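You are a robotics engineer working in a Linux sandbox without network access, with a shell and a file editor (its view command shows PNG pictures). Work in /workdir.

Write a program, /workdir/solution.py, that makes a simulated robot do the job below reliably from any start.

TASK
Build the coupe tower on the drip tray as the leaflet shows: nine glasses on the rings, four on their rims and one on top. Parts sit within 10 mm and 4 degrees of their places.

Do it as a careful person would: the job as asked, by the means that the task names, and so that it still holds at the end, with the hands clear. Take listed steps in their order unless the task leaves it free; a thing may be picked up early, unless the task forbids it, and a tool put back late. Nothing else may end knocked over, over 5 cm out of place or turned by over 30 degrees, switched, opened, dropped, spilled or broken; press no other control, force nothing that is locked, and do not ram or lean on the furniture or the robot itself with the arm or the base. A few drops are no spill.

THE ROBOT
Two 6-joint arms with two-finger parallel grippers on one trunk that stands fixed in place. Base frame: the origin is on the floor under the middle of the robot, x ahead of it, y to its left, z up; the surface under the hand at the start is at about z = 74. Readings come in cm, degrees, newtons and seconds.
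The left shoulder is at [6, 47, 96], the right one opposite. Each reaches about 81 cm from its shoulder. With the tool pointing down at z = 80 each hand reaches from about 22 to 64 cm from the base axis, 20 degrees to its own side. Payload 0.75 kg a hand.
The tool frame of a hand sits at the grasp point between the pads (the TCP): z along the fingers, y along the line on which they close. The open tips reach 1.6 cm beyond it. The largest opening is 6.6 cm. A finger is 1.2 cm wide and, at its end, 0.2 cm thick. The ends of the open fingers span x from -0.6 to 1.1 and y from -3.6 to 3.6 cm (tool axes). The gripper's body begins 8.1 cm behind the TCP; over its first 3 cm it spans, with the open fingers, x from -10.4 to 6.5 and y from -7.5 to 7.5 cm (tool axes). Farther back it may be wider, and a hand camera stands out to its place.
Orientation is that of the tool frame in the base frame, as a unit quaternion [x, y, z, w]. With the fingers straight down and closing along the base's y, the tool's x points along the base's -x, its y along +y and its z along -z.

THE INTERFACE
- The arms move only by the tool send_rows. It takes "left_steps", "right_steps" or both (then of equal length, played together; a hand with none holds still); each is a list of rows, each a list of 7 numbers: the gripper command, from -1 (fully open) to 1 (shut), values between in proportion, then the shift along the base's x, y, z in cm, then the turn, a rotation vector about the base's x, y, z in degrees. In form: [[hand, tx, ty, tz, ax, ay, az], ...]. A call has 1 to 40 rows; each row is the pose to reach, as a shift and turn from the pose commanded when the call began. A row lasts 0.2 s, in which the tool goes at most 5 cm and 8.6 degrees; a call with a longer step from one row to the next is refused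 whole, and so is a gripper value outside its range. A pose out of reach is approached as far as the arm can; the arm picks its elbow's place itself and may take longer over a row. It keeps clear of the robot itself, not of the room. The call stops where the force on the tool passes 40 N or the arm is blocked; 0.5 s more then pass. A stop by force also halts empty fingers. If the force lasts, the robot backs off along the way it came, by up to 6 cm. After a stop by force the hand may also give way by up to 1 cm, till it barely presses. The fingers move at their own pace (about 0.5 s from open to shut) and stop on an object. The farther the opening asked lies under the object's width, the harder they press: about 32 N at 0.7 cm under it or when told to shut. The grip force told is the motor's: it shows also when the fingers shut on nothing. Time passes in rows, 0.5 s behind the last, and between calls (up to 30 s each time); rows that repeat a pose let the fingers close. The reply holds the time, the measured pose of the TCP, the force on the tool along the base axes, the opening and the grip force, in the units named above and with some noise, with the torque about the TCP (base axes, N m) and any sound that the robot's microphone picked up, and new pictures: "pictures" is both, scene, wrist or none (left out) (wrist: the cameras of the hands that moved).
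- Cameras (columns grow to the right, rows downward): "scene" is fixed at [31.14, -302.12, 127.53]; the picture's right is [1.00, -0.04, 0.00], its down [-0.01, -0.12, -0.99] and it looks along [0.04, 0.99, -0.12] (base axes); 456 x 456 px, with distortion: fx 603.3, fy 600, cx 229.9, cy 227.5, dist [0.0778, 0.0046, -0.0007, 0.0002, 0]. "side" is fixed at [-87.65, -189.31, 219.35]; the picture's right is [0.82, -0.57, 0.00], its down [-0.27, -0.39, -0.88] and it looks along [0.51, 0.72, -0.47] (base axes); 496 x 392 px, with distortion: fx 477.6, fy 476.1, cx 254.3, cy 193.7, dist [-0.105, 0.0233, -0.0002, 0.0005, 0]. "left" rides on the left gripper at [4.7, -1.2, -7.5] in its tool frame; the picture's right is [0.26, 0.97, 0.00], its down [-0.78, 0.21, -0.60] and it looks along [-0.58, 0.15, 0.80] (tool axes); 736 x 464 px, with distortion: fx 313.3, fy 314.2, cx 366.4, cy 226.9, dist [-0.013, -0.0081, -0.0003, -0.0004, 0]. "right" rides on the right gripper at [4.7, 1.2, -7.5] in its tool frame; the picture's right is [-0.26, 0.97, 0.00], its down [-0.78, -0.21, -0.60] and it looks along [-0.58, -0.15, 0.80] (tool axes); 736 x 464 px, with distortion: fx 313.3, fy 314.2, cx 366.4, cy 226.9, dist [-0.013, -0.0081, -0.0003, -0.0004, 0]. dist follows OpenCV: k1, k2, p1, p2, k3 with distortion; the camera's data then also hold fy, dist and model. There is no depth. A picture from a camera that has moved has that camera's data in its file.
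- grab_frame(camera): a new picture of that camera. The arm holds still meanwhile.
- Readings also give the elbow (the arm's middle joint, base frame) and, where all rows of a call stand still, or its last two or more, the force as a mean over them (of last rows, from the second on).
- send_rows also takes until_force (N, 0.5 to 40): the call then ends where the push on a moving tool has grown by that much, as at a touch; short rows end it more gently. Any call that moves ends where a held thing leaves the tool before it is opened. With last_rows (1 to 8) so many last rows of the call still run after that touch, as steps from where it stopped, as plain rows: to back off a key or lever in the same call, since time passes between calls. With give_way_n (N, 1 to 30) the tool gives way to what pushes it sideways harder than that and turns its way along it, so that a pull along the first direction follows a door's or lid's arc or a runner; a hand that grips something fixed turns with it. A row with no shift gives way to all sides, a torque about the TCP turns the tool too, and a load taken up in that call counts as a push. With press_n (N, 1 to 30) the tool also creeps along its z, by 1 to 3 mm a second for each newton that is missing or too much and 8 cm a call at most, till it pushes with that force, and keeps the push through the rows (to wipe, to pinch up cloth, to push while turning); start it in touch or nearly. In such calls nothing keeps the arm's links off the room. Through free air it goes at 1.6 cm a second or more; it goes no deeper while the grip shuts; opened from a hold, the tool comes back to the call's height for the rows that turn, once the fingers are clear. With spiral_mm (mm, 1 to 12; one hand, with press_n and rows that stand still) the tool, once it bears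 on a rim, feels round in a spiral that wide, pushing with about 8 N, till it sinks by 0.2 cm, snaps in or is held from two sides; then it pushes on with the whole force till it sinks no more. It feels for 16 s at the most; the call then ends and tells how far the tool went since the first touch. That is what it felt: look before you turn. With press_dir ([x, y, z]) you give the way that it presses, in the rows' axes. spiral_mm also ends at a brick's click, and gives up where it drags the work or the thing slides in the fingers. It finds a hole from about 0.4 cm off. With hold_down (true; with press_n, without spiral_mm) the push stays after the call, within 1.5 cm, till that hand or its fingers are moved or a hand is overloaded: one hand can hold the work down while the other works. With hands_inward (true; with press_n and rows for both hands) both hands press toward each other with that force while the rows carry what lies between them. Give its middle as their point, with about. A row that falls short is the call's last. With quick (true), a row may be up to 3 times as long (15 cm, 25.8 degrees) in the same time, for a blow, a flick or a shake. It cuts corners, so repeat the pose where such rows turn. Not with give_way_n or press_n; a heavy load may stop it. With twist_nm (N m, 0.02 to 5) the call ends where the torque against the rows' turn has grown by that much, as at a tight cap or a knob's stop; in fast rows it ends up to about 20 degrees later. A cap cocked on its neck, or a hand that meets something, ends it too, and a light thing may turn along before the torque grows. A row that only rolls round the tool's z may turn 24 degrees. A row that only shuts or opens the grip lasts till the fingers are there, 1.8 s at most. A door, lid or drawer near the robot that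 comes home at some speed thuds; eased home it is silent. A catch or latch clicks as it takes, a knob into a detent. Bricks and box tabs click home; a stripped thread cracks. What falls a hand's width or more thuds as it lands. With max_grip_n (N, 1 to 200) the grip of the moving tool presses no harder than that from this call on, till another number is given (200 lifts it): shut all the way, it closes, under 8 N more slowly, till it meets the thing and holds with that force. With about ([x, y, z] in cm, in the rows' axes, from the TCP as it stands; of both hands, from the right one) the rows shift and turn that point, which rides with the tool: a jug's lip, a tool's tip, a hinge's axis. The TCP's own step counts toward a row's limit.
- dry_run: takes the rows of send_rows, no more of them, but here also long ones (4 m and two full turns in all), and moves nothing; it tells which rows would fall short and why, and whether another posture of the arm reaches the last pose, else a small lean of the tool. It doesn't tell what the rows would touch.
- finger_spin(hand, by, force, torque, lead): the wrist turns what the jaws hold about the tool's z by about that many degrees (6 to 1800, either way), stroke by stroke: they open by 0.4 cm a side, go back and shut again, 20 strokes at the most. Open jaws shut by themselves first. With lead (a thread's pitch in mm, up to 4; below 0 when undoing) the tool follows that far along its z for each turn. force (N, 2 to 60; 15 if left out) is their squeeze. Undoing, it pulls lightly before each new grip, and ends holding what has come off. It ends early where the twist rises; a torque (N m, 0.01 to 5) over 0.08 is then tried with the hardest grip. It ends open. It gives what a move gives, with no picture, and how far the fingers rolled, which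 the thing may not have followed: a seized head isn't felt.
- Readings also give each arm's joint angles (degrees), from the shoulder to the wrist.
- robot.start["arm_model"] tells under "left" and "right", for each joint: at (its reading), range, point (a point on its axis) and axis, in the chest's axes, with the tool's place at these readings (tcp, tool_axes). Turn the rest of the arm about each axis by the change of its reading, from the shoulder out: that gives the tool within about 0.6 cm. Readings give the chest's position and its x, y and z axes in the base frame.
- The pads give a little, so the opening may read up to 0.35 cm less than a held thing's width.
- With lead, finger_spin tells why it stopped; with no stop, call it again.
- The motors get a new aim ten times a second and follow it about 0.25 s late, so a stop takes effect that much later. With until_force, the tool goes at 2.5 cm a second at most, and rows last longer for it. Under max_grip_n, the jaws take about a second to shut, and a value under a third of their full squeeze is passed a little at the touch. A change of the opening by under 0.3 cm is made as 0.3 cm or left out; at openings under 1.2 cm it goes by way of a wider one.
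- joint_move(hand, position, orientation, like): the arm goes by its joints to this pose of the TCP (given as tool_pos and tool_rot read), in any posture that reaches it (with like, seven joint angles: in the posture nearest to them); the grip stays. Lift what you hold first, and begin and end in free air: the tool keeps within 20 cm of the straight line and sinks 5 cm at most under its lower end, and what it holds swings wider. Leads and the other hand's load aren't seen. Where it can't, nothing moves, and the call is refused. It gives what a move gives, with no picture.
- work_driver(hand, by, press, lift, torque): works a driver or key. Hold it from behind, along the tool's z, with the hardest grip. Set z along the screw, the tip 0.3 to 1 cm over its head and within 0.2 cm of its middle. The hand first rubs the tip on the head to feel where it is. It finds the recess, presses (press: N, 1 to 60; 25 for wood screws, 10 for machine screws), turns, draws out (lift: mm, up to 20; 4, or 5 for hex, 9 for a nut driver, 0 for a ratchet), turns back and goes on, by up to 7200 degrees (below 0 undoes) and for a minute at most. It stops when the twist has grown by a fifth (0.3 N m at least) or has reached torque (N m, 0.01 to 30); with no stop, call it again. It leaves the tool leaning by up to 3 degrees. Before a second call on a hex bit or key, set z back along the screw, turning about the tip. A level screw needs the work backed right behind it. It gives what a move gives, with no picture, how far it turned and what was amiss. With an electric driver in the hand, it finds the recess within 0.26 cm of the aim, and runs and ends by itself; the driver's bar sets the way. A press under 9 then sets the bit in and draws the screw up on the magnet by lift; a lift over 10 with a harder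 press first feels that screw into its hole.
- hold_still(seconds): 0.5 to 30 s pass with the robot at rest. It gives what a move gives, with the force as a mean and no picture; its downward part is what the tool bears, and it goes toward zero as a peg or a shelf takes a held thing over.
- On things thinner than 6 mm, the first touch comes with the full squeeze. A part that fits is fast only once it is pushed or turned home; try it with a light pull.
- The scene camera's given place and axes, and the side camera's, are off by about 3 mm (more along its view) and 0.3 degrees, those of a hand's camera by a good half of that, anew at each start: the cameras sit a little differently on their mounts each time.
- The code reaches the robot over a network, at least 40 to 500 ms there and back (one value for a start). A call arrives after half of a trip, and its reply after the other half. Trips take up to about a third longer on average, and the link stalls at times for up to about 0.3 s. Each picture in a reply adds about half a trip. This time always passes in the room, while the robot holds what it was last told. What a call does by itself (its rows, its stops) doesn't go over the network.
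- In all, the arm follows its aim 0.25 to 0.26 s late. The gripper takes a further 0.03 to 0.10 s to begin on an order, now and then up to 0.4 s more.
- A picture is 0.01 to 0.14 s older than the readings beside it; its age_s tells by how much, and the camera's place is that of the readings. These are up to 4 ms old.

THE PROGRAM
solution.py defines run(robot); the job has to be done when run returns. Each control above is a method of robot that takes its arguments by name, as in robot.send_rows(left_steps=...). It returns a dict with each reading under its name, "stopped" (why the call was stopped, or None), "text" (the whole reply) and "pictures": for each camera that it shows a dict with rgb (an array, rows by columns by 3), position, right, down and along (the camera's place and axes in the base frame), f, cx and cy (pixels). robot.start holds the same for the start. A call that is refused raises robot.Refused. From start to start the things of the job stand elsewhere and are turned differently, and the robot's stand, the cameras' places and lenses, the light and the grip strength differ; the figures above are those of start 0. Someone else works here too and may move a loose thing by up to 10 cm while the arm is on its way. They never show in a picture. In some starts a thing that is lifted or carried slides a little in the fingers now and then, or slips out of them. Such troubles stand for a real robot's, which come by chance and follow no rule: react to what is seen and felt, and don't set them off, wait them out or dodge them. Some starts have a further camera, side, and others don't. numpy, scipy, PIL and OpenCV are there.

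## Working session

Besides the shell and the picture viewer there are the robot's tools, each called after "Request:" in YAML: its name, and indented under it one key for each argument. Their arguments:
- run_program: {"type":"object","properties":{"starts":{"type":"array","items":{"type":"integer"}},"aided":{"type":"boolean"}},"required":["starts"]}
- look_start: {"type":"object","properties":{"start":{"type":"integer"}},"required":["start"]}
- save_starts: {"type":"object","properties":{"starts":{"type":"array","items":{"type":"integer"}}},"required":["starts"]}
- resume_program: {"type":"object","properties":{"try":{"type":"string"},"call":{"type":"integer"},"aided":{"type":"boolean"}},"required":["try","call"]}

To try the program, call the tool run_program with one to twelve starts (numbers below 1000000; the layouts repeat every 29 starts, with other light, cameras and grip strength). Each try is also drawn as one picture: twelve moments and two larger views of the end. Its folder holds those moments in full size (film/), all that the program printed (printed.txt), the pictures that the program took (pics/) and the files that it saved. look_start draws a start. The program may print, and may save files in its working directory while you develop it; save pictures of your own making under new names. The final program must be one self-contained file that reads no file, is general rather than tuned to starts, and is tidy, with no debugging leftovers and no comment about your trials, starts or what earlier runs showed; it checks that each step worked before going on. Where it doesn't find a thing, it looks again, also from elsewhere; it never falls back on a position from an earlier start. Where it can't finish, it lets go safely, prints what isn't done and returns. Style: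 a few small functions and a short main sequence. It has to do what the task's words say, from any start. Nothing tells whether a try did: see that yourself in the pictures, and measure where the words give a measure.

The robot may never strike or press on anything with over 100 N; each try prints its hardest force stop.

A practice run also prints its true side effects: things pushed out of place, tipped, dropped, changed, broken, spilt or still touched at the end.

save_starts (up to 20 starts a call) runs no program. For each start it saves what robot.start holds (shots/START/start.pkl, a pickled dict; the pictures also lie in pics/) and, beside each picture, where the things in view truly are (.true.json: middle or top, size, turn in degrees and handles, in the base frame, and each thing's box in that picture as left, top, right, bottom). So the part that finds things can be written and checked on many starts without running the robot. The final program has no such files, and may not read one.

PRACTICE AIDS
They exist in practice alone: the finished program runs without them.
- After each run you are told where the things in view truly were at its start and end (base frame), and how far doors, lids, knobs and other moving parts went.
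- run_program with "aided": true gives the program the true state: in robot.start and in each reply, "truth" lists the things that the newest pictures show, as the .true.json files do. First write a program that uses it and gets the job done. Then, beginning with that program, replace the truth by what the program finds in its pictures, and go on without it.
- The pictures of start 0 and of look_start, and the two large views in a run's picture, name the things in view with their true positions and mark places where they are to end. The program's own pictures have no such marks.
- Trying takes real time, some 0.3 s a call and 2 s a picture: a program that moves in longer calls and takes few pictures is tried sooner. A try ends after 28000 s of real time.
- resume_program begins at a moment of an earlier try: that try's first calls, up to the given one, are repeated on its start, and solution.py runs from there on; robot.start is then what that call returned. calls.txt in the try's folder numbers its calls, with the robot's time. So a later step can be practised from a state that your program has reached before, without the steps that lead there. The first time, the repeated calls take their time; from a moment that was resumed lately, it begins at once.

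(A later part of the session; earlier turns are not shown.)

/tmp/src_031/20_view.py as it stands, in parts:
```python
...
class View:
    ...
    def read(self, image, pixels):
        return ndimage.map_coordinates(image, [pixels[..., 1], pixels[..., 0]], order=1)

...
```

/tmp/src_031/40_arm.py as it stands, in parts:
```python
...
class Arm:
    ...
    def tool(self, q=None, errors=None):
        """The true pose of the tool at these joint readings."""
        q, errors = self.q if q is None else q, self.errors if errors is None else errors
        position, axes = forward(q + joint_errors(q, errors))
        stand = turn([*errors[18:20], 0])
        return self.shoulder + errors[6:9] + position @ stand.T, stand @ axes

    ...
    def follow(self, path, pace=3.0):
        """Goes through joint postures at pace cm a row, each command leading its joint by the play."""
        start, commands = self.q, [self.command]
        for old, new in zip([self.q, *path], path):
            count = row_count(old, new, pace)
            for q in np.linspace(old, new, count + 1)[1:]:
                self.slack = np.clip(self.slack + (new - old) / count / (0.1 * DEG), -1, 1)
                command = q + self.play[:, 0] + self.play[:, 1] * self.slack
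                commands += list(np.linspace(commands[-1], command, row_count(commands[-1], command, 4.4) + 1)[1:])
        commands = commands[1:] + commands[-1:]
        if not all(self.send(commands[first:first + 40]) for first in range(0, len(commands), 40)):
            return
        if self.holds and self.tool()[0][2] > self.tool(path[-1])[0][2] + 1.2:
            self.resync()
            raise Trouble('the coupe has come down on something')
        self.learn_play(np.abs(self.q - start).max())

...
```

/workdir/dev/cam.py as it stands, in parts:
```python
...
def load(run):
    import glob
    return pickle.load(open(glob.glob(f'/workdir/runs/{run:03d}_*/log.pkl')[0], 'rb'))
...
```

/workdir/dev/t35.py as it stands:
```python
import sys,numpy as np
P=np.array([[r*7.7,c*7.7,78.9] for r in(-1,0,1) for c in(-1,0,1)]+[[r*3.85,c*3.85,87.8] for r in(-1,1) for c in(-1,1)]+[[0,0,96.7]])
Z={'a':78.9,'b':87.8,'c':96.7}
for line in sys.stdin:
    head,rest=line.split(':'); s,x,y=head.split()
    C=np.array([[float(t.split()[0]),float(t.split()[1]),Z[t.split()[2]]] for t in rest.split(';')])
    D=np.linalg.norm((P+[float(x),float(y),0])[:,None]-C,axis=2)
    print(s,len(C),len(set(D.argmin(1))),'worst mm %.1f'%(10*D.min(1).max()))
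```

View /workdir/runs/033_start1029/film.png

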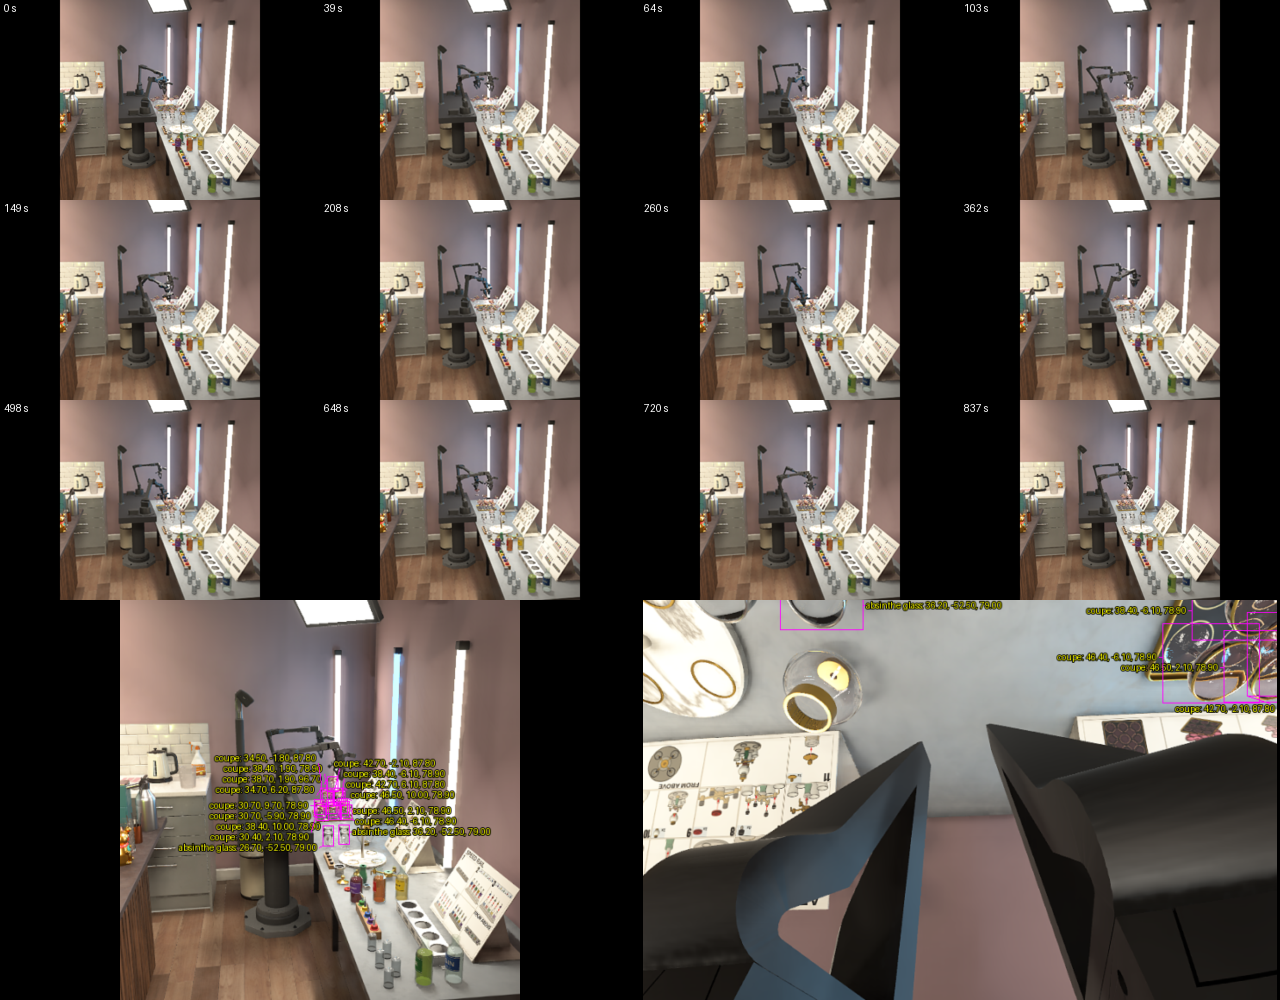

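Request:
run_program:
  starts: [1034,1035,1036,1037,1038,1039,1040,1041,1042]

```text
start 1034: the program ran to its end; ended at 732 s after 535 calls; force stops 0; side effects: none; picture: runs/034_start1034/film.png
truly, at the start (base frame, cm): coupe middle [36.4, 26.0, 78.4], turned 85.0 degrees; coupe middle [47.3, 26.0, 78.4], turned 87.0 degrees; coupe middle [56.5, 26.5, 78.4], turned 90.0 degrees; coupe middle [41.3, 36.6, 78.4], turned 91.0 degrees; coupe middle [51.2, 35.9, 78.4], turned 91.0 degrees; coupe middle [66.1, 36.8, 78.4], turned 96.0 degrees; coupe middle [46.5, 46.5, 78.4], turned 93.0 degrees; coupe middle [58.8, -36.5, 78.4], turned 179.0 degrees; coupe middle [41.0, -12.7, 78.4], turned 92.0 degrees; coupe middle [56.0, -11.9, 78.4], turned 79.0 degrees; coupe middle [36.9, -23.1, 78.4], turned 105.0 degrees; coupe middle [49.9, -23.2, 78.4], turned 68.0 degrees; coupe middle [63.4, -26.6, 78.4], turned 97.0 degrees; coupe middle [41.1, -37.0, 78.4], turned -136.0 degrees; drip tray middle [48.5, 7.0, 74.8], turned -90.0 degrees; tower leaflet middle [72.5, 5.5, 87.3], turned -91.0 degrees
truly, at the end (base frame, cm): coupe middle [48.4, 14.6, 78.9], turned 56.0 degrees; coupe middle [56.3, 14.7, 78.9], turned 38.0 degrees; coupe middle [40.9, 14.9, 78.9], turned 68.0 degrees; coupe middle [44.5, 10.9, 87.8], turned 43.0 degrees; coupe middle [52.4, 11.0, 87.8], turned 13.0 degrees; coupe middle [56.6, 6.9, 78.9], turned 128.0 degrees; coupe middle [48.1, 6.9, 96.7], turned 7.0 degrees; coupe middle [52.6, 3.1, 87.8], turned -115.0 degrees; coupe middle [48.4, -0.7, 78.9], turned 149.0 degrees; coupe middle [56.5, -1.1, 78.9], turned 130.0 degrees; coupe middle [40.7, 6.9, 78.9], turned -174.0 degrees; coupe middle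 [40.4, -0.8, 78.9], turned 112.0 degrees; coupe middle [48.6, 7.0, 78.9], turned 135.0 degrees; coupe middle [44.7, 3.0, 87.8], turned -13.0 degrees; absinthe glass middle [36.7, -47.5, 79.0], turned 90.0 degrees; absinthe glass middle [46.2, -47.5, 79.0], turned 90.0 degrees
The tower stands.

start 1035: the program ran to its end; ended at 676 s after 559 calls; force stops 0; side effects: none; picture: runs/034_start1035/film.png
truly, at the start (base frame, cm): coupe middle [25.9, 16.0, 78.4], turned 98.0 degrees; coupe middle [36.7, 16.5, 78.4], turned 89.0 degrees; coupe middle [47.4, 17.7, 78.4], turned 85.0 degrees; coupe middle [33.4, 26.5, 78.4], turned 97.0 degrees; coupe middle [44.2, 30.8, 78.4], turned -142.0 degrees; coupe middle [59.4, 34.5, 78.4], turned -172.0 degrees; coupe middle [30.7, 36.7, 78.4], turned -87.0 degrees; coupe middle [26.1, -22.3, 78.4], turned 88.0 degrees; coupe middle [36.2, -21.2, 78.4], turned 84.0 degrees; coupe middle [47.5, -21.1, 78.4], turned 95.0 degrees; coupe middle [29.4, -40.8, 78.4], turned -83.0 degrees; coupe middle [45.8, -31.4, 78.4], turned 87.0 degrees; coupe middle [60.7, -40.2, 78.4], turned -110.0 degrees; coupe middle [43.5, -45.8, 78.4], turned -118.0 degrees; drip tray middle [38.5, -3.0, 74.8], turned -90.0 degrees; tower leaflet middle [66.2, -0.4, 87.3], turned -99.0 degrees
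truly, at the end (base frame, cm): coupe middle [46.4, 4.8, 78.9], turned 43.0 degrees; coupe middle [38.3, -3.0, 78.9], turned 44.0 degrees; coupe middle [38.4, 5.0, 78.9], turned 67.0 degrees; coupe middle [30.6, -3.1, 78.9], turned 58.0 degrees; coupe middle [30.7, 4.8, 78.9], turned -175.0 degrees; coupe middle [42.5, 0.7, 87.8], turned -139.0 degrees; coupe middle [34.4, 0.7, 87.8], turned -141.0 degrees; coupe middle [38.4, -11.0, 78.9], turned 135.0 degrees; coupe middle [46.3, -10.9, 78.9], turned 99.0 degrees; coupe middle [46.3, -3.2, 78.9], turned 134.0 degrees; coupe middle [42.4, -6.8, 87.8], turned -32.0 degrees; coupe middle [30.7, -10.9, 78.9], turned 106.0 degrees; coupe middle [38.6, -3.2, 96.7], turned -155.0 degrees; coupe middle [34.7, -6.9, 87.8], turned -69.0 degrees; absinthe glass middle [36.2, -57.5, 79.0], turned 90.0 degrees; absinthe glass middle [26.7, -57.5, 79.0], turned 90.0 degrees
The tower stands.

start 1036: the program ran to its end; ended at 901 s after 561 calls; force stops 0; side effects: none; picture: runs/034_start1036/film.png
truly, at the start (base frame, cm): coupe middle [24.7, 20.4, 78.4], turned 81.0 degrees; coupe middle [34.7, 21.5, 78.4], turned 85.0 degrees; coupe middle [45.5, 22.5, 78.4], turned 78.0 degrees; coupe middle [30.7, 30.7, 78.4], turned 90.0 degrees; coupe middle [52.0, 40.2, 78.4], turned 22.0 degrees; coupe middle [60.4, 29.3, 78.4], turned 175.0 degrees; coupe middle [37.1, 41.6, 78.4], turned -135.0 degrees; coupe middle [25.1, -19.2, 78.4], turned 87.0 degrees; coupe middle [35.7, -17.5, 78.4], turned 89.0 degrees; coupe middle [49.1, -17.7, 78.4], turned 119.0 degrees; coupe middle [30.6, -31.3, 78.4], turned -98.0 degrees; coupe middle [49.2, -41.6, 78.4], turned 5.0 degrees; coupe middle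 [63.9, -27.9, 78.4], turned 163.0 degrees; coupe middle [24.3, -41.8, 78.4], turned 78.0 degrees; drip tray middle [38.5, 2.0, 74.8], turned -90.0 degrees; tower leaflet middle [66.6, 1.6, 87.3], turned -87.0 degrees
truly, at the end (base frame, cm): coupe middle [46.2, 1.9, 78.9], turned 4.0 degrees; coupe middle [46.3, 9.8, 78.9], turned 68.0 degrees; coupe middle [38.5, 9.9, 78.9], turned 48.0 degrees; coupe middle [42.5, 5.8, 87.8], turned 42.0 degrees; coupe middle [34.5, 5.9, 87.8], turned 47.0 degrees; coupe middle [30.5, 9.7, 78.9], turned -131.0 degrees; coupe middle [38.5, 1.9, 96.7], turned 117.0 degrees; coupe middle [38.7, -5.8, 78.9], turned 131.0 degrees; coupe middle [46.3, -5.9, 78.9], turned 107.0 degrees; coupe middle [38.5, 1.9, 78.9], turned 154.0 degrees; coupe middle [30.4, -5.8, 78.9], turned -75.0 degrees; coupe middle [42.5, -2.4, 87.8], turned 49.0 degrees; coupe middle [30.5, 2.3, 78.9], turned 104.0 degrees; coupe middle [34.6, -2.0, 87.8], turned 148.0 degrees; absinthe glass middle [36.2, -52.5, 79.0], turned 90.0 degrees; absinthe glass middle [26.7, -52.5, 79.0], turned 90.0 degrees
The tower stands.

start 1037: the program ran to its end; ended at 830 s after 597 calls; force stops 0; side effects: none; picture: runs/034_start1037/film.png
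truly, at the start (base frame, cm): coupe middle [38.4, 20.0, 78.4], turned 87.0 degrees; coupe middle [53.1, 20.4, 78.4], turned 79.0 degrees; coupe middle [68.6, 38.8, 78.4], turned 149.0 degrees; coupe middle [42.9, 31.3, 78.4], turned 90.0 degrees; coupe middle [54.9, 30.8, 78.4], turned 76.0 degrees; coupe middle [71.5, 18.4, 78.4], turned 4.0 degrees; coupe middle [42.5, 42.8, 78.4], turned -123.0 degrees; coupe middle [38.4, -16.7, 78.4], turned 84.0 degrees; coupe middle [51.1, -16.8, 78.4], turned 79.0 degrees; coupe middle [53.1, -43.4, 78.4], turned -163.0 degrees; coupe middle [44.4, -28.0, 78.4], turned 66.0 degrees; coupe middle [68.2, -38.8, 78.4], turned -82.0 degrees; coupe middle [41.3, -41.9, 78.4], turned 83.0 degrees; coupe middle [55.7, -29.0, 78.4], turned 89.0 degrees; drip tray middle [53.5, 2.0, 74.8], turned -90.0 degrees
truly, at the end (base frame, cm): coupe middle [53.6, 9.8, 78.9], turned 60.0 degrees; coupe middle [45.7, 9.8, 78.9], turned 62.0 degrees; coupe middle [61.5, 9.7, 78.9], turned 130.0 degrees; coupe middle [49.4, 5.8, 87.8], turned 22.0 degrees; coupe middle [57.2, 5.9, 87.8], turned 0.0 degrees; coupe middle [61.5, 1.8, 78.9], turned -14.0 degrees; coupe middle [53.4, 1.9, 96.7], turned 162.0 degrees; coupe middle [53.5, 1.9, 78.9], turned 137.0 degrees; coupe middle [53.5, -6.0, 78.9], turned 136.0 degrees; coupe middle [49.8, -1.7, 87.8], turned -50.0 degrees; coupe middle [45.7, 2.1, 78.9], turned 146.0 degrees; coupe middle [61.3, -5.8, 78.9], turned -50.0 degrees; coupe middle [57.3, -2.0, 87.8], turned -107.0 degrees; coupe middle [45.8, -6.0, 78.9], turned 140.0 degrees; absinthe glass middle [41.7, -52.5, 79.0], turned 90.0 degrees; absinthe glass middle [51.2, -52.5, 79.0], turned 90.0 degrees
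Trying again: the coupe has come down on something.
The tower stands.

start 1038: the program ran to its end; ended at 707 s after 533 calls; force stops 0; side effects: none; picture: runs/034_start1038/film.png
truly, at the start (base frame, cm): coupe middle [30.9, 26.8, 78.4], turned 97.0 degrees; coupe middle [67.1, 29.8, 78.4], turned 83.0 degrees; coupe middle [50.3, 20.7, 78.4], turned 93.0 degrees; coupe middle [30.1, 44.6, 78.4], turned -154.0 degrees; coupe middle [43.9, 31.7, 78.4], turned 76.0 degrees; coupe middle [56.8, 30.7, 78.4], turned 90.0 degrees; coupe middle [57.5, 41.5, 78.4], turned 87.0 degrees; coupe middle [28.1, -16.4, 78.4], turned 87.0 degrees; coupe middle [38.0, -16.3, 78.4], turned 88.0 degrees; coupe middle [50.4, -16.5, 78.4], turned 95.0 degrees; coupe middle [36.1, -26.0, 78.4], turned 87.0 degrees; coupe middle [47.2, -26.8, 78.4], turned 96.0 degrees; coupe middle [62.8, -30.5, 78.4], turned 104.0 degrees; coupe middle [31.3, -39.6, 78.4], turned 131.0 degrees; drip tray middle [43.5, 2.0, 74.8], turned -90.0 degrees; tower leaflet middle [70.0, -0.4, 87.3], turned -95.0 degrees
truly, at the end (base frame, cm): coupe middle [43.4, 10.0, 78.9], turned 83.0 degrees; coupe middle [51.5, 2.0, 78.9], turned 122.0 degrees; coupe middle [51.5, 10.0, 78.9], turned 61.0 degrees; coupe middle [43.6, 2.0, 96.7], turned 79.0 degrees; coupe middle [47.6, 6.0, 87.8], turned 9.0 degrees; coupe middle [35.6, 10.1, 78.9], turned 105.0 degrees; coupe middle [39.5, 6.1, 87.8], turned 103.0 degrees; coupe middle [35.7, 2.0, 78.9], turned 130.0 degrees; coupe middle [43.8, 2.0, 78.9], turned 144.0 degrees; coupe middle [43.6, -5.9, 78.9], turned 120.0 degrees; coupe middle [35.7, -5.9, 78.9], turned 111.0 degrees; coupe middle [47.5, -2.1, 87.8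], turned -171.0 degrees; coupe middle [51.4, -5.7, 78.9], turned 68.0 degrees; coupe middle [39.7, -2.1, 87.8], turned -150.0 degrees; absinthe glass middle [31.7, -52.5, 79.0], turned 90.0 degrees; absinthe glass middle [41.2, -52.5, 79.0], turned 90.0 degrees
The tower stands.

start 1039: the program ran to its end; ended at 627 s after 538 calls; force stops 0; side effects: none; picture: runs/034_start1039/film.png
truly, at the start (base frame, cm): coupe middle [24.0, 15.7, 78.4], turned 91.0 degrees; coupe middle [33.8, 15.2, 78.4], turned 88.0 degrees; coupe middle [46.8, 15.5, 78.4], turned 90.0 degrees; coupe middle [61.5, 37.3, 78.4], turned 64.0 degrees; coupe middle [37.9, 25.9, 78.4], turned 88.0 degrees; coupe middle [49.2, 30.8, 78.4], turned 116.0 degrees; coupe middle [27.2, 34.5, 78.4], turned -174.0 degrees; coupe middle [24.9, -22.0, 78.4], turned 78.0 degrees; coupe middle [37.2, -21.3, 78.4], turned 90.0 degrees; coupe middle [47.3, -22.2, 78.4], turned 91.0 degrees; coupe middle [26.7, -36.7, 78.4], turned 175.0 degrees; coupe middle [38.7, -36.3, 78.4], turned 97.0 degrees; coupe middle [58.1, -29.1, 78.4], turned -97.0 degrees; coupe middle [56.2, -42.8, 78.4], turned 41.0 degrees; drip tray middle [38.5, -3.0, 74.8], turned -90.0 degrees; tower leaflet middle [62.6, -1.7, 87.3], turned -89.0 degrees
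truly, at the end (base frame, cm): coupe middle [38.4, 4.9, 78.9], turned 40.0 degrees; coupe middle [46.5, 5.1, 78.9], turned 68.0 degrees; coupe middle [38.6, -2.8, 78.9], turned 42.0 degrees; coupe middle [34.6, 0.9, 87.8], turned 84.0 degrees; coupe middle [30.8, -3.0, 78.9], turned 46.0 degrees; coupe middle [30.7, 5.1, 78.9], turned 104.0 degrees; coupe middle [42.5, 0.9, 87.8], turned 113.0 degrees; coupe middle [38.5, -10.8, 78.9], turned 130.0 degrees; coupe middle [46.5, -3.2, 78.9], turned 136.0 degrees; coupe middle [46.5, -11.0, 78.9], turned 111.0 degrees; coupe middle [34.5, -7.0, 87.8], turned -155.0 degrees; coupe middle [42.4, -7.2, 87.8], turned 152.0 degrees; coupe middle [30.6, -10.7, 78.9], turned -126.0 degrees; coupe middle [38.5, -3.0, 96.7], turned 31.0 degrees; absinthe glass middle [36.2, -57.5, 79.0], turned 90.0 degrees; absinthe glass middle [26.7, -57.5, 79.0], turned 90.0 degrees
The tower stands.

start 1040: the program ran to its end; ended at 808 s after 588 calls; force stops 0; side effects: none; picture: runs/034_start1040/film.png
truly, at the start (base frame, cm): coupe middle [28.0, 26.0, 78.4], turned 103.0 degrees; coupe middle [47.5, 45.7, 78.4], turned -107.0 degrees; coupe middle [39.6, 25.7, 78.4], turned 89.0 degrees; coupe middle [30.5, 37.0, 78.4], turned 88.0 degrees; coupe middle [41.3, 35.7, 78.4], turned 90.0 degrees; coupe middle [58.2, 39.3, 78.4], turned 79.0 degrees; coupe middle [33.3, 46.6, 78.4], turned -173.0 degrees; coupe middle [26.0, -11.4, 78.4], turned 92.0 degrees; coupe middle [35.6, -11.4, 78.4], turned 85.0 degrees; coupe middle [46.4, -10.9, 78.4], turned 88.0 degrees; coupe middle [32.0, -21.9, 78.4], turned 90.0 degrees; coupe middle [41.9, -25.4, 78.4], turned 82.0 degrees; coupe middle [53.3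, -25.0, 78.4], turned 123.0 degrees; coupe middle [29.6, -35.7, 78.4], turned 23.0 degrees; drip tray middle [38.5, 7.0, 74.8], turned -90.0 degrees; tower leaflet middle [65.0, 8.0, 87.3], turned -88.0 degrees
truly, at the end (base frame, cm): coupe middle [46.4, 14.7, 78.9], turned 90.0 degrees; coupe middle [34.5, 11.0, 87.8], turned 176.0 degrees; coupe middle [46.7, 6.8, 78.9], turned 53.0 degrees; coupe middle [30.5, 14.9, 78.9], turned 52.0 degrees; coupe middle [38.5, 14.8, 78.9], turned 50.0 degrees; coupe middle [42.6, 10.9, 87.8], turned 120.0 degrees; coupe middle [38.4, 6.9, 96.7], turned 101.0 degrees; coupe middle [38.4, -0.9, 78.9], turned 142.0 degrees; coupe middle [38.3, 7.1, 78.9], turned 158.0 degrees; coupe middle [46.4, -1.1, 78.9], turned 128.0 degrees; coupe middle [30.4, 7.0, 78.9], turned 139.0 degrees; coupe middle [30.5, -0.8, 78.9], turned 108.0 degrees; coupe middle [42.4, 3.0, 87.8], turned 148.0 degrees; coupe middle [34.5, 3.0, 87.8], turned 98.0 degrees; absinthe glass middle [36.2, -47.5, 79.0], turned 90.0 degrees; absinthe glass middle [26.7, -47.5, 79.0], turned 90.0 degrees
Trying again: the left arm stopped: stopped in row 8 (left hand): the held thing left the tool; the commanded pose is now the measured one.
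The tower stands.

start 1041: the program ran to its end; ended at 729 s after 534 calls; force stops 0; side effects: none; picture: runs/034_start1041/film.png
truly, at the start (base frame, cm): coupe middle [35.5, 21.6, 78.4], turned 89.0 degrees; coupe middle [68.1, 37.3, 78.4], turned -179.0 degrees; coupe middle [47.8, 21.1, 78.4], turned 102.0 degrees; coupe middle [35.0, 30.7, 78.4], turned 92.0 degrees; coupe middle [46.3, 30.7, 78.4], turned 90.0 degrees; coupe middle [57.3, 34.6, 78.4], turned 86.0 degrees; coupe middle [46.5, 41.0, 78.4], turned -59.0 degrees; coupe middle [30.7, -18.9, 78.4], turned 76.0 degrees; coupe middle [43.6, -17.0, 78.4], turned 71.0 degrees; coupe middle [56.4, -29.7, 78.4], turned 34.0 degrees; coupe middle [44.9, -30.1, 78.4], turned -102.0 degrees; coupe middle [33.9, -37.6, 78.4], turned -149.0 degrees; coupe middle [55.9, -17.7, 78.4], turned -171.0 degrees; coupe middle [49.8, -47.0, 78.4], turned -92.0 degrees; drip tray middle [43.5, 2.0, 74.8], turned -90.0 degrees; tower leaflet middle [72.8, 1.9, 87.3], turned -88.0 degrees
truly, at the end (base frame, cm): coupe middle [51.6, 9.8, 78.9], turned 60.0 degrees; coupe middle [43.6, 10.1, 78.9], turned -126.0 degrees; coupe middle [51.5, 2.3, 78.9], turned 27.0 degrees; coupe middle [35.6, 10.0, 78.9], turned 67.0 degrees; coupe middle [47.6, 6.1, 87.8], turned 21.0 degrees; coupe middle [39.8, 6.0, 87.8], turned 101.0 degrees; coupe middle [43.4, 2.0, 96.7], turned -151.0 degrees; coupe middle [43.5, -5.8, 78.9], turned 91.0 degrees; coupe middle [43.5, 2.0, 78.9], turned 129.0 degrees; coupe middle [35.8, 2.0, 78.9], turned 51.0 degrees; coupe middle [35.6, -6.0, 78.9], turned -72.0 degrees; coupe middle [47.4, -2.0, 87.8], turned -57.0 degrees; coupe middle [51.7, -6.0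, 78.9], turned -149.0 degrees; coupe middle [39.5, -2.0, 87.8], turned -31.0 degrees; absinthe glass middle [31.7, -52.5, 79.0], turned 90.0 degrees; absinthe glass middle [41.2, -52.5, 79.0], turned 90.0 degrees
The tower stands.

start 1042: the program ran to its end; ended at 812 s after 580 calls; force stops 0; side effects: none; picture: runs/034_start1042/film.png
truly, at the start (base frame, cm): coupe middle [24.0, 14.9, 78.4], turned 92.0 degrees; coupe middle [33.4, 15.4, 78.4], turned 90.0 degrees; coupe middle [59.6, 40.0, 78.4], turned 120.0 degrees; coupe middle [25.1, 25.7, 78.4], turned 62.0 degrees; coupe middle [38.4, 25.3, 78.4], turned 96.0 degrees; coupe middle [54.0, 27.5, 78.4], turned -34.0 degrees; coupe middle [37.6, 37.6, 78.4], turned -60.0 degrees; coupe middle [25.5, -21.5, 78.4], turned 80.0 degrees; coupe middle [37.2, -20.9, 78.4], turned 92.0 degrees; coupe middle [48.2, -22.4, 78.4], turned 79.0 degrees; coupe middle [22.9, -33.6, 78.4], turned 88.0 degrees; coupe middle [37.4, -31.1, 78.4], turned -163.0 degrees; coupe middle [60.5, -39.7, 78.4], turned -57.0 degrees; coupe middle [39.8, -43.2, 78.4], turned 24.0 degrees; drip tray middle [38.5, -3.0, 74.8], turned -90.0 degrees; tower leaflet middle [64.7, -2.7, 87.3], turned -91.0 degrees
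truly, at the end (base frame, cm): coupe middle [46.4, 5.0, 78.9], turned 21.0 degrees; coupe middle [38.7, -3.0, 78.9], turned 58.0 degrees; coupe middle [34.5, 1.0, 87.8], turned 140.0 degrees; coupe middle [30.6, -3.1, 78.9], turned 1.0 degrees; coupe middle [38.6, 5.0, 78.9], turned 78.0 degrees; coupe middle [30.4, 4.8, 78.9], turned 19.0 degrees; coupe middle [42.5, 0.8, 87.8], turned -132.0 degrees; coupe middle [46.4, -10.9, 78.9], turned 130.0 degrees; coupe middle [46.5, -3.0, 78.9], turned 140.0 degrees; coupe middle [38.6, -10.9, 78.9], turned 88.0 degrees; coupe middle [42.4, -7.1, 87.8], turned 164.0 degrees; coupe middle [30.6, -10.9, 78.9], turned -130.0 degrees; coupe middle [34.6, -7.0, 87.8], turned -115.0 degrees; coupe middle [38.7, -3.0, 96.7], turned 138.0 degrees; absinthe glass middle [36.2, -57.5, 79.0], turned 90.0 degrees; glass globe middle [47.5, -62.5, 80.1], turned 90.0 degrees
Trying again: a coupe is not where it was.
The tower stands.
```

```bash
cd /workdir; md5sum solution.py; python3 dev/t35.py <<'E' | tee -a dev/final_scores.txt
1034 48.5 7: 48.4 14.6 a;56.3 14.7 a;40.9 14.9 a;44.5 10.9 b;52.4 11.0 b;56.6 6.9 a;48.1 6.9 c;52.6 3.1 b;48.4 -0.7 a;56.5 -1.1 a;40.7 6.9 a;40.4 -0.8 a;48.6 7.0 a;44.7 3.0 b
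1035 38.5 -3: 46.4 4.8 a;38.3 -3.0 a;38.4 5.0 a;30.6 -3.1 a;30.7 4.8 a;42.5 0.7 b;34.4 0.7 b;38.4 -11.0 a;46.3 -10.9 a;46.3 -3.2 a;42.4 -6.8 b;30.7 -10.9 a;38.6 -3.2 c;34.7 -6.9 b
1036 38.5 2: 46.2 1.9 a;46.3 9.8 a;38.5 9.9 a;42.5 5.8 b;34.5 5.9 b;30.5 9.7 a;38.5 1.9 c;38.7 -5.8 a;46.3 -5.9 a;38.5 1.9 a;30.4 -5.8 a;42.5 -2.4 b;30.5 2.3 a;34.6 -2.0 b
1037 53.5 2: 53.6 9.8 a;45.7 9.8 a;61.5 9.7 a;49.4 5.8 b;57.2 5.9 b;61.5 1.8 a;53.4 1.9 c;53.5 1.9 a;53.5 -6.0 a;49.8 -1.7 b;45.7 2.1 a;61.3 -5.8 a;57.3 -2.0 b;45.8 -6.0 a
1038 43.5 2: 43.4 10.0 a;51.5 2.0 a;51.5 10.0 a;43.6 2.0 c;47.6 6.0 b;35.6 10.1 a;39.5 6.1 b;35.7 2.0 a;43.8 2.0 a;43.6 -5.9 a;35.7 -5.9 a;47.5 -2.1 b;51.4 -5.7 a;39.7 -2.1 b
1039 38.5 -3: 38.4 4.9 a;46.5 5.1 a;38.6 -2.8 a;34.6 0.9 b;30.8 -3.0 a;30.7 5.1 a;42.5 0.9 b;38.5 -10.8 a;46.5 -3.2 a;46.5 -11.0 a;34.5 -7.0 b;42.4 -7.2 b;30.6 -10.7 a;38.5 -3.0 c
1040 38.5 7: 46.4 14.7 a;34.5 11.0 b;46.7 6.8 a;30.5 14.9 a;38.5 14.8 a;42.6 10.9 b;38.4 6.9 c;38.4 -0.9 a;38.3 7.1 a;46.4 -1.1 a;30.4 7.0 a;30.5 -0.8 a;42.4 3.0 b;34.5 3.0 b
1041 43.5 2: 51.6 9.8 a;43.6 10.1 a;51.5 2.3 a;35.6 10.0 a;47.6 6.1 b;39.8 6.0 b;43.4 2.0 c;43.5 -5.8 a;43.5 2.0 a;35.8 2.0 a;35.6 -6.0 a;47.4 -2.0 b;51.7 -6.0 a;39.5 -2.0 b
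1042 38.5 -3: 46.4 5.0 a;38.7 -3.0 a;34.5 1.0 b;30.6 -3.1 a;38.6 5.0 a;30.4 4.8 a;42.5 0.8 b;46.4 -10.9 a;46.5 -3.0 a;38.6 -10.9 a;42.4 -7.1 b;30.6 -10.9 a;34.6 -7.0 b;38.7 -3.0 c
E
cat dev/t36.py; grep -n "joint_move" runs/034_start1037/calls.txt | cut -c1-200; head -3 runs/034_start1037/calls.txt | cut -c1-300
```

```text
6d9da2d6e982b72823ea068f8eb1862a  solution.py
1034 14 14 worst mm 5.0
1035 14 14 worst mm 3.2
1036 14 14 worst mm 5.7
1037 14 14 worst mm 3.6
1038 14 14 worst mm 4.5
1039 14 14 worst mm 5.0
1040 14 14 worst mm 5.4
1041 14 14 worst mm 5.8
1042 14 14 worst mm 4.1
import sys,glob,json,os,numpy as np
np.set_printoptions(precision=1,suppress=True)
d=glob.glob(f'/workdir/runs/{int(sys.argv[1]):03d}_start{sys.argv[2]}')[0]; a,b=int(sys.argv[3]),int(sys.argv[4])
F=sorted(glob.glob(d+'/pics/*.json'),key=lambda f:int(os.path.basename(f).split('_')[0]))
F=[f for f in F if not os.path.basename(f).startswith('000')]
calls=[l.split() for l in open(d+'/calls.txt') if 'grab_frame' in l]
for f,c in zip(F,calls):
    if not a<=int(c[0])<=b: continue
    j=json.load(open(f)); left='left' in os.path.basename(f); s=1 if left else -1
    M=np.column_stack([[.26*s,.97,0],[-.78,.21*s,-.6],[-.58,.15*s,.8]]); R=np.column_stack([j['right'],j['down'],j['along']])@np.linalg.inv(M)
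    print(c[0],c[1],os.path.basename(f)[:-5],np.array(j['position'])-R@[4.7,-1.2*s,-7.5],'z',(R[:,2]*10).round())
1:1 0.9 s joint_move
4:4 5.3 s joint_move
96:96 139.2 s joint_move
1 0.9 s joint_move
2 2.0 s send_rows
3 4.3 s send_rows
```

```bash
cd /workdir/dev; python3 t36.py 34 1037 72 112; sed -n 78,106p ../runs/034_start1037/calls.txt | tr '\n' ';'; cat t37.py
```

```text
73 109.0 090_right [ 60.6 -28.3 106. ] z [ 4.  1. -9.]
75 110.9 092_right [ 59.5 -39.7 104.8] z [  3.  -0. -10.]
77 112.8 095_right [ 52.5 -37.2 103.9] z [  0.  -0. -10.]
79 114.8 097_right [ 38.9 -37.4 104. ] z [  0.  -0. -10.]
84 125.4 103_left [64.2 19.8 90.6] z [ 5. -4. -8.]
86 127.5 106_left [66.6 18.1 86.8] z [ 5. -4. -8.]
88 129.3 108_left [67.4 17.4 85.6] z [ 5. -4. -8.]
91 132.2 111_left [68.4 16.4 83.7] z [ 5. -4. -8.]
94 135.9 115_left [68.1 16.3 84.6] z [ 5. -4. -8.]
99 142.7 121_left [68.3 16.7 86.1] z [ 5. -4. -8.]
101 144.5 123_left [68.2 17.1 84.6] z [ 5. -4. -8.]
103 146.1 125_left [68.6 16.7 84.4] z [ 5. -4. -8.]
105 148.0 127_left [68.7 16.4 83.8] z [ 5. -4. -8.]
112 160.3 136_left [44.   7.8 99.3] z [  1.  -1. -10.]
78 114.6 s send_rows;79 114.8 s grab_frame;80 116.3 s send_rows;81 119.4 s send_rows;82 122.3 s send_rows;83 125.2 s send_rows;84 125.4 s grab_frame;85 127.2 s send_rows;86 127.5 s grab_frame;87 129.0 s send_rows;88 129.3 s grab_frame;89 130.8 s send_rows;90 131.9 s send_rows;91 132.2 s grab_frame;92 133.9 s send_rows;93 135.6 s send_rows;94 135.9 s grab_frame;95 138.2 s send_rows;96 139.2 s joint_move;97 140.4 s send_rows;98 142.5 s send_rows;99 142.7 s grab_frame;100 144.3 s send_rows;101 144.5 s grab_frame;102 145.9 s send_rows;103 146.1 s grab_frame;104 147.8 s send_rows;105 148.0 s grab_frame;106 149.8 s send_rows;import sys,glob,cv2,numpy as np
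d=glob.glob(f'/workdir/runs/{int(sys.argv[1]):03d}_start{sys.argv[2]}')[0]; ims=[]
for n in sys.argv[3:]:
    f=glob.glob(d+f'/pics/{int(n):03d}_*.png')[0]; im=cv2.resize(cv2.imread(f)[:300,60:676],(462,225),interpolation=cv2.INTER_AREA); cv2.putText(im,n,(5,20),0,.6,(0,255,0),2); ims.append(im)
while len(ims)%3: ims.append(ims[0]*0)
cv2.imwrite('/tmp/sheet.png',np.vstack([np.hstack(ims[i:i+3]) for i in range(0,len(ims),3)]))
```

```bash
cd /workdir; cat > dev/t50.py <<'E'
import glob,pickle,numpy as np
up,down=[],[]
for f in sorted(glob.glob('/workdir/runs/0[2-3]*/log.pkl')):
    try: L=pickle.load(open(f,'rb'))
    except Exception: continue
    last={}; held={}
    for l in L:
        if l['kind']=='fingers': held[l['arm']]=0.1<l['width']<1.8; last[l['arm']]=l['tool'][0]
        if l['kind']=='move':
            a=l['arm']
            if held.get(a) and a in last and not l['stopped'] and 'out of reach' not in l['text']:
                goal=l['tool'][0][2]-l['err'][2]
                (down if goal<last[a][2] else up).append((round(float(l['err'][2]),2),f.split('/')[-2],l['n'],l['by'][1]))
            last[a]=l['tool'][0]
    del L
for n,v in(('up',up),('down',down)): print(n,len(v),sorted(v,reverse=True)[:10])
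E
timeout 550 python3 dev/t50.py
python3 - <<'E'
p='/workdir/src/40_arm.py'; s=open(p).read()
old="""        if self.holds and self.tool()[0][2] > self.tool(path[-1])[0][2] + 1.2:
"""
new="""        start_z, goal_z, reached_z = (self.tool(q)[0][2] for q in (start, path[-1], self.q))
        if self.holds and goal_z < min(start_z, reached_z - 1.2):
"""
assert old in s
open(p,'w').write(s.replace(old,new))
E
sed -n '/def follow/,/def learn_play/p' src/40_arm.py
```

```text
up 1680 [(0.75, '029_start127', 564, 'carry'), (0.58, '031_start134', 461, 'carry'), (0.58, '023_start107', 566, '_run'), (0.51, '021_start80', 95, 'carry'), (0.5, '030_start131', 728, 'carry'), (0.48, '021_start69', 369, 'carry'), (0.43, '027_start124', 224, 'carry'), (0.42, '021_start72', 359, 'carry'), (0.41, '027_start124', 156, 'carry'), (0.4, '022_start96', 388, 'carry')]
down 2511 [(3.12, '030_start130', 414, 'lower'), (3.02, '030_start130', 419, 'lower'), (2.21, '030_start130', 422, 'take_back'), (2.21, '030_start130', 417, 'lower'), (2.17, '030_start130', 425, 'take_back'), (1.53, '030_start130', 412, 'carry'), (0.91, '029_start127', 217, 'carry'), (0.76, '027_start124', 694, 'lower'), (0.71, '028_start118', 581, 'carry'), (0.67, '030_start130', 416, 'take_back')]
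    def follow(self, path, pace=3.0):
        """Goes through joint postures at pace cm a row, each command leading its joint by the play."""
        start, commands = self.q, [self.command]
        for old, new in zip([self.q, *path], path):
            count = row_count(old, new, pace)
            for q in np.linspace(old, new, count + 1)[1:]:
                self.slack = np.clip(self.slack + (new - old) / count / (0.1 * DEG), -1, 1)
                command = q + self.play[:, 0] + self.play[:, 1] * self.slack
                commands += list(np.linspace(commands[-1], command, row_count(commands[-1], command, 4.4) + 1)[1:])
        commands = commands[1:] + commands[-1:]
        if not all(self.send(commands[first:first + 40]) for first in range(0, len(commands), 40)):
            return
        start_z, goal_z, reached_z = (self.tool(q)[0][2] for q in (start, path[-1], self.q))
        if self.holds and goal_z < min(start_z, reached_z - 1.2):
            self.resync()
            raise Trouble('the coupe has come down on something')
        self.learn_play(np.abs(self.q - start).max())

    def learn_play(self, travel):
```

```bash
cd /workdir; cat src/*.py > solution.py; cp -r src /tmp/src_035; awk 'length>120' solution.py | wc -l; python3 -c "import ast;ast.parse(open('solution.py').read())"; md5sum solution.py
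```

```text
0
c55f8f333c6fb147f2c60ba5ec20cabc  solution.py
```

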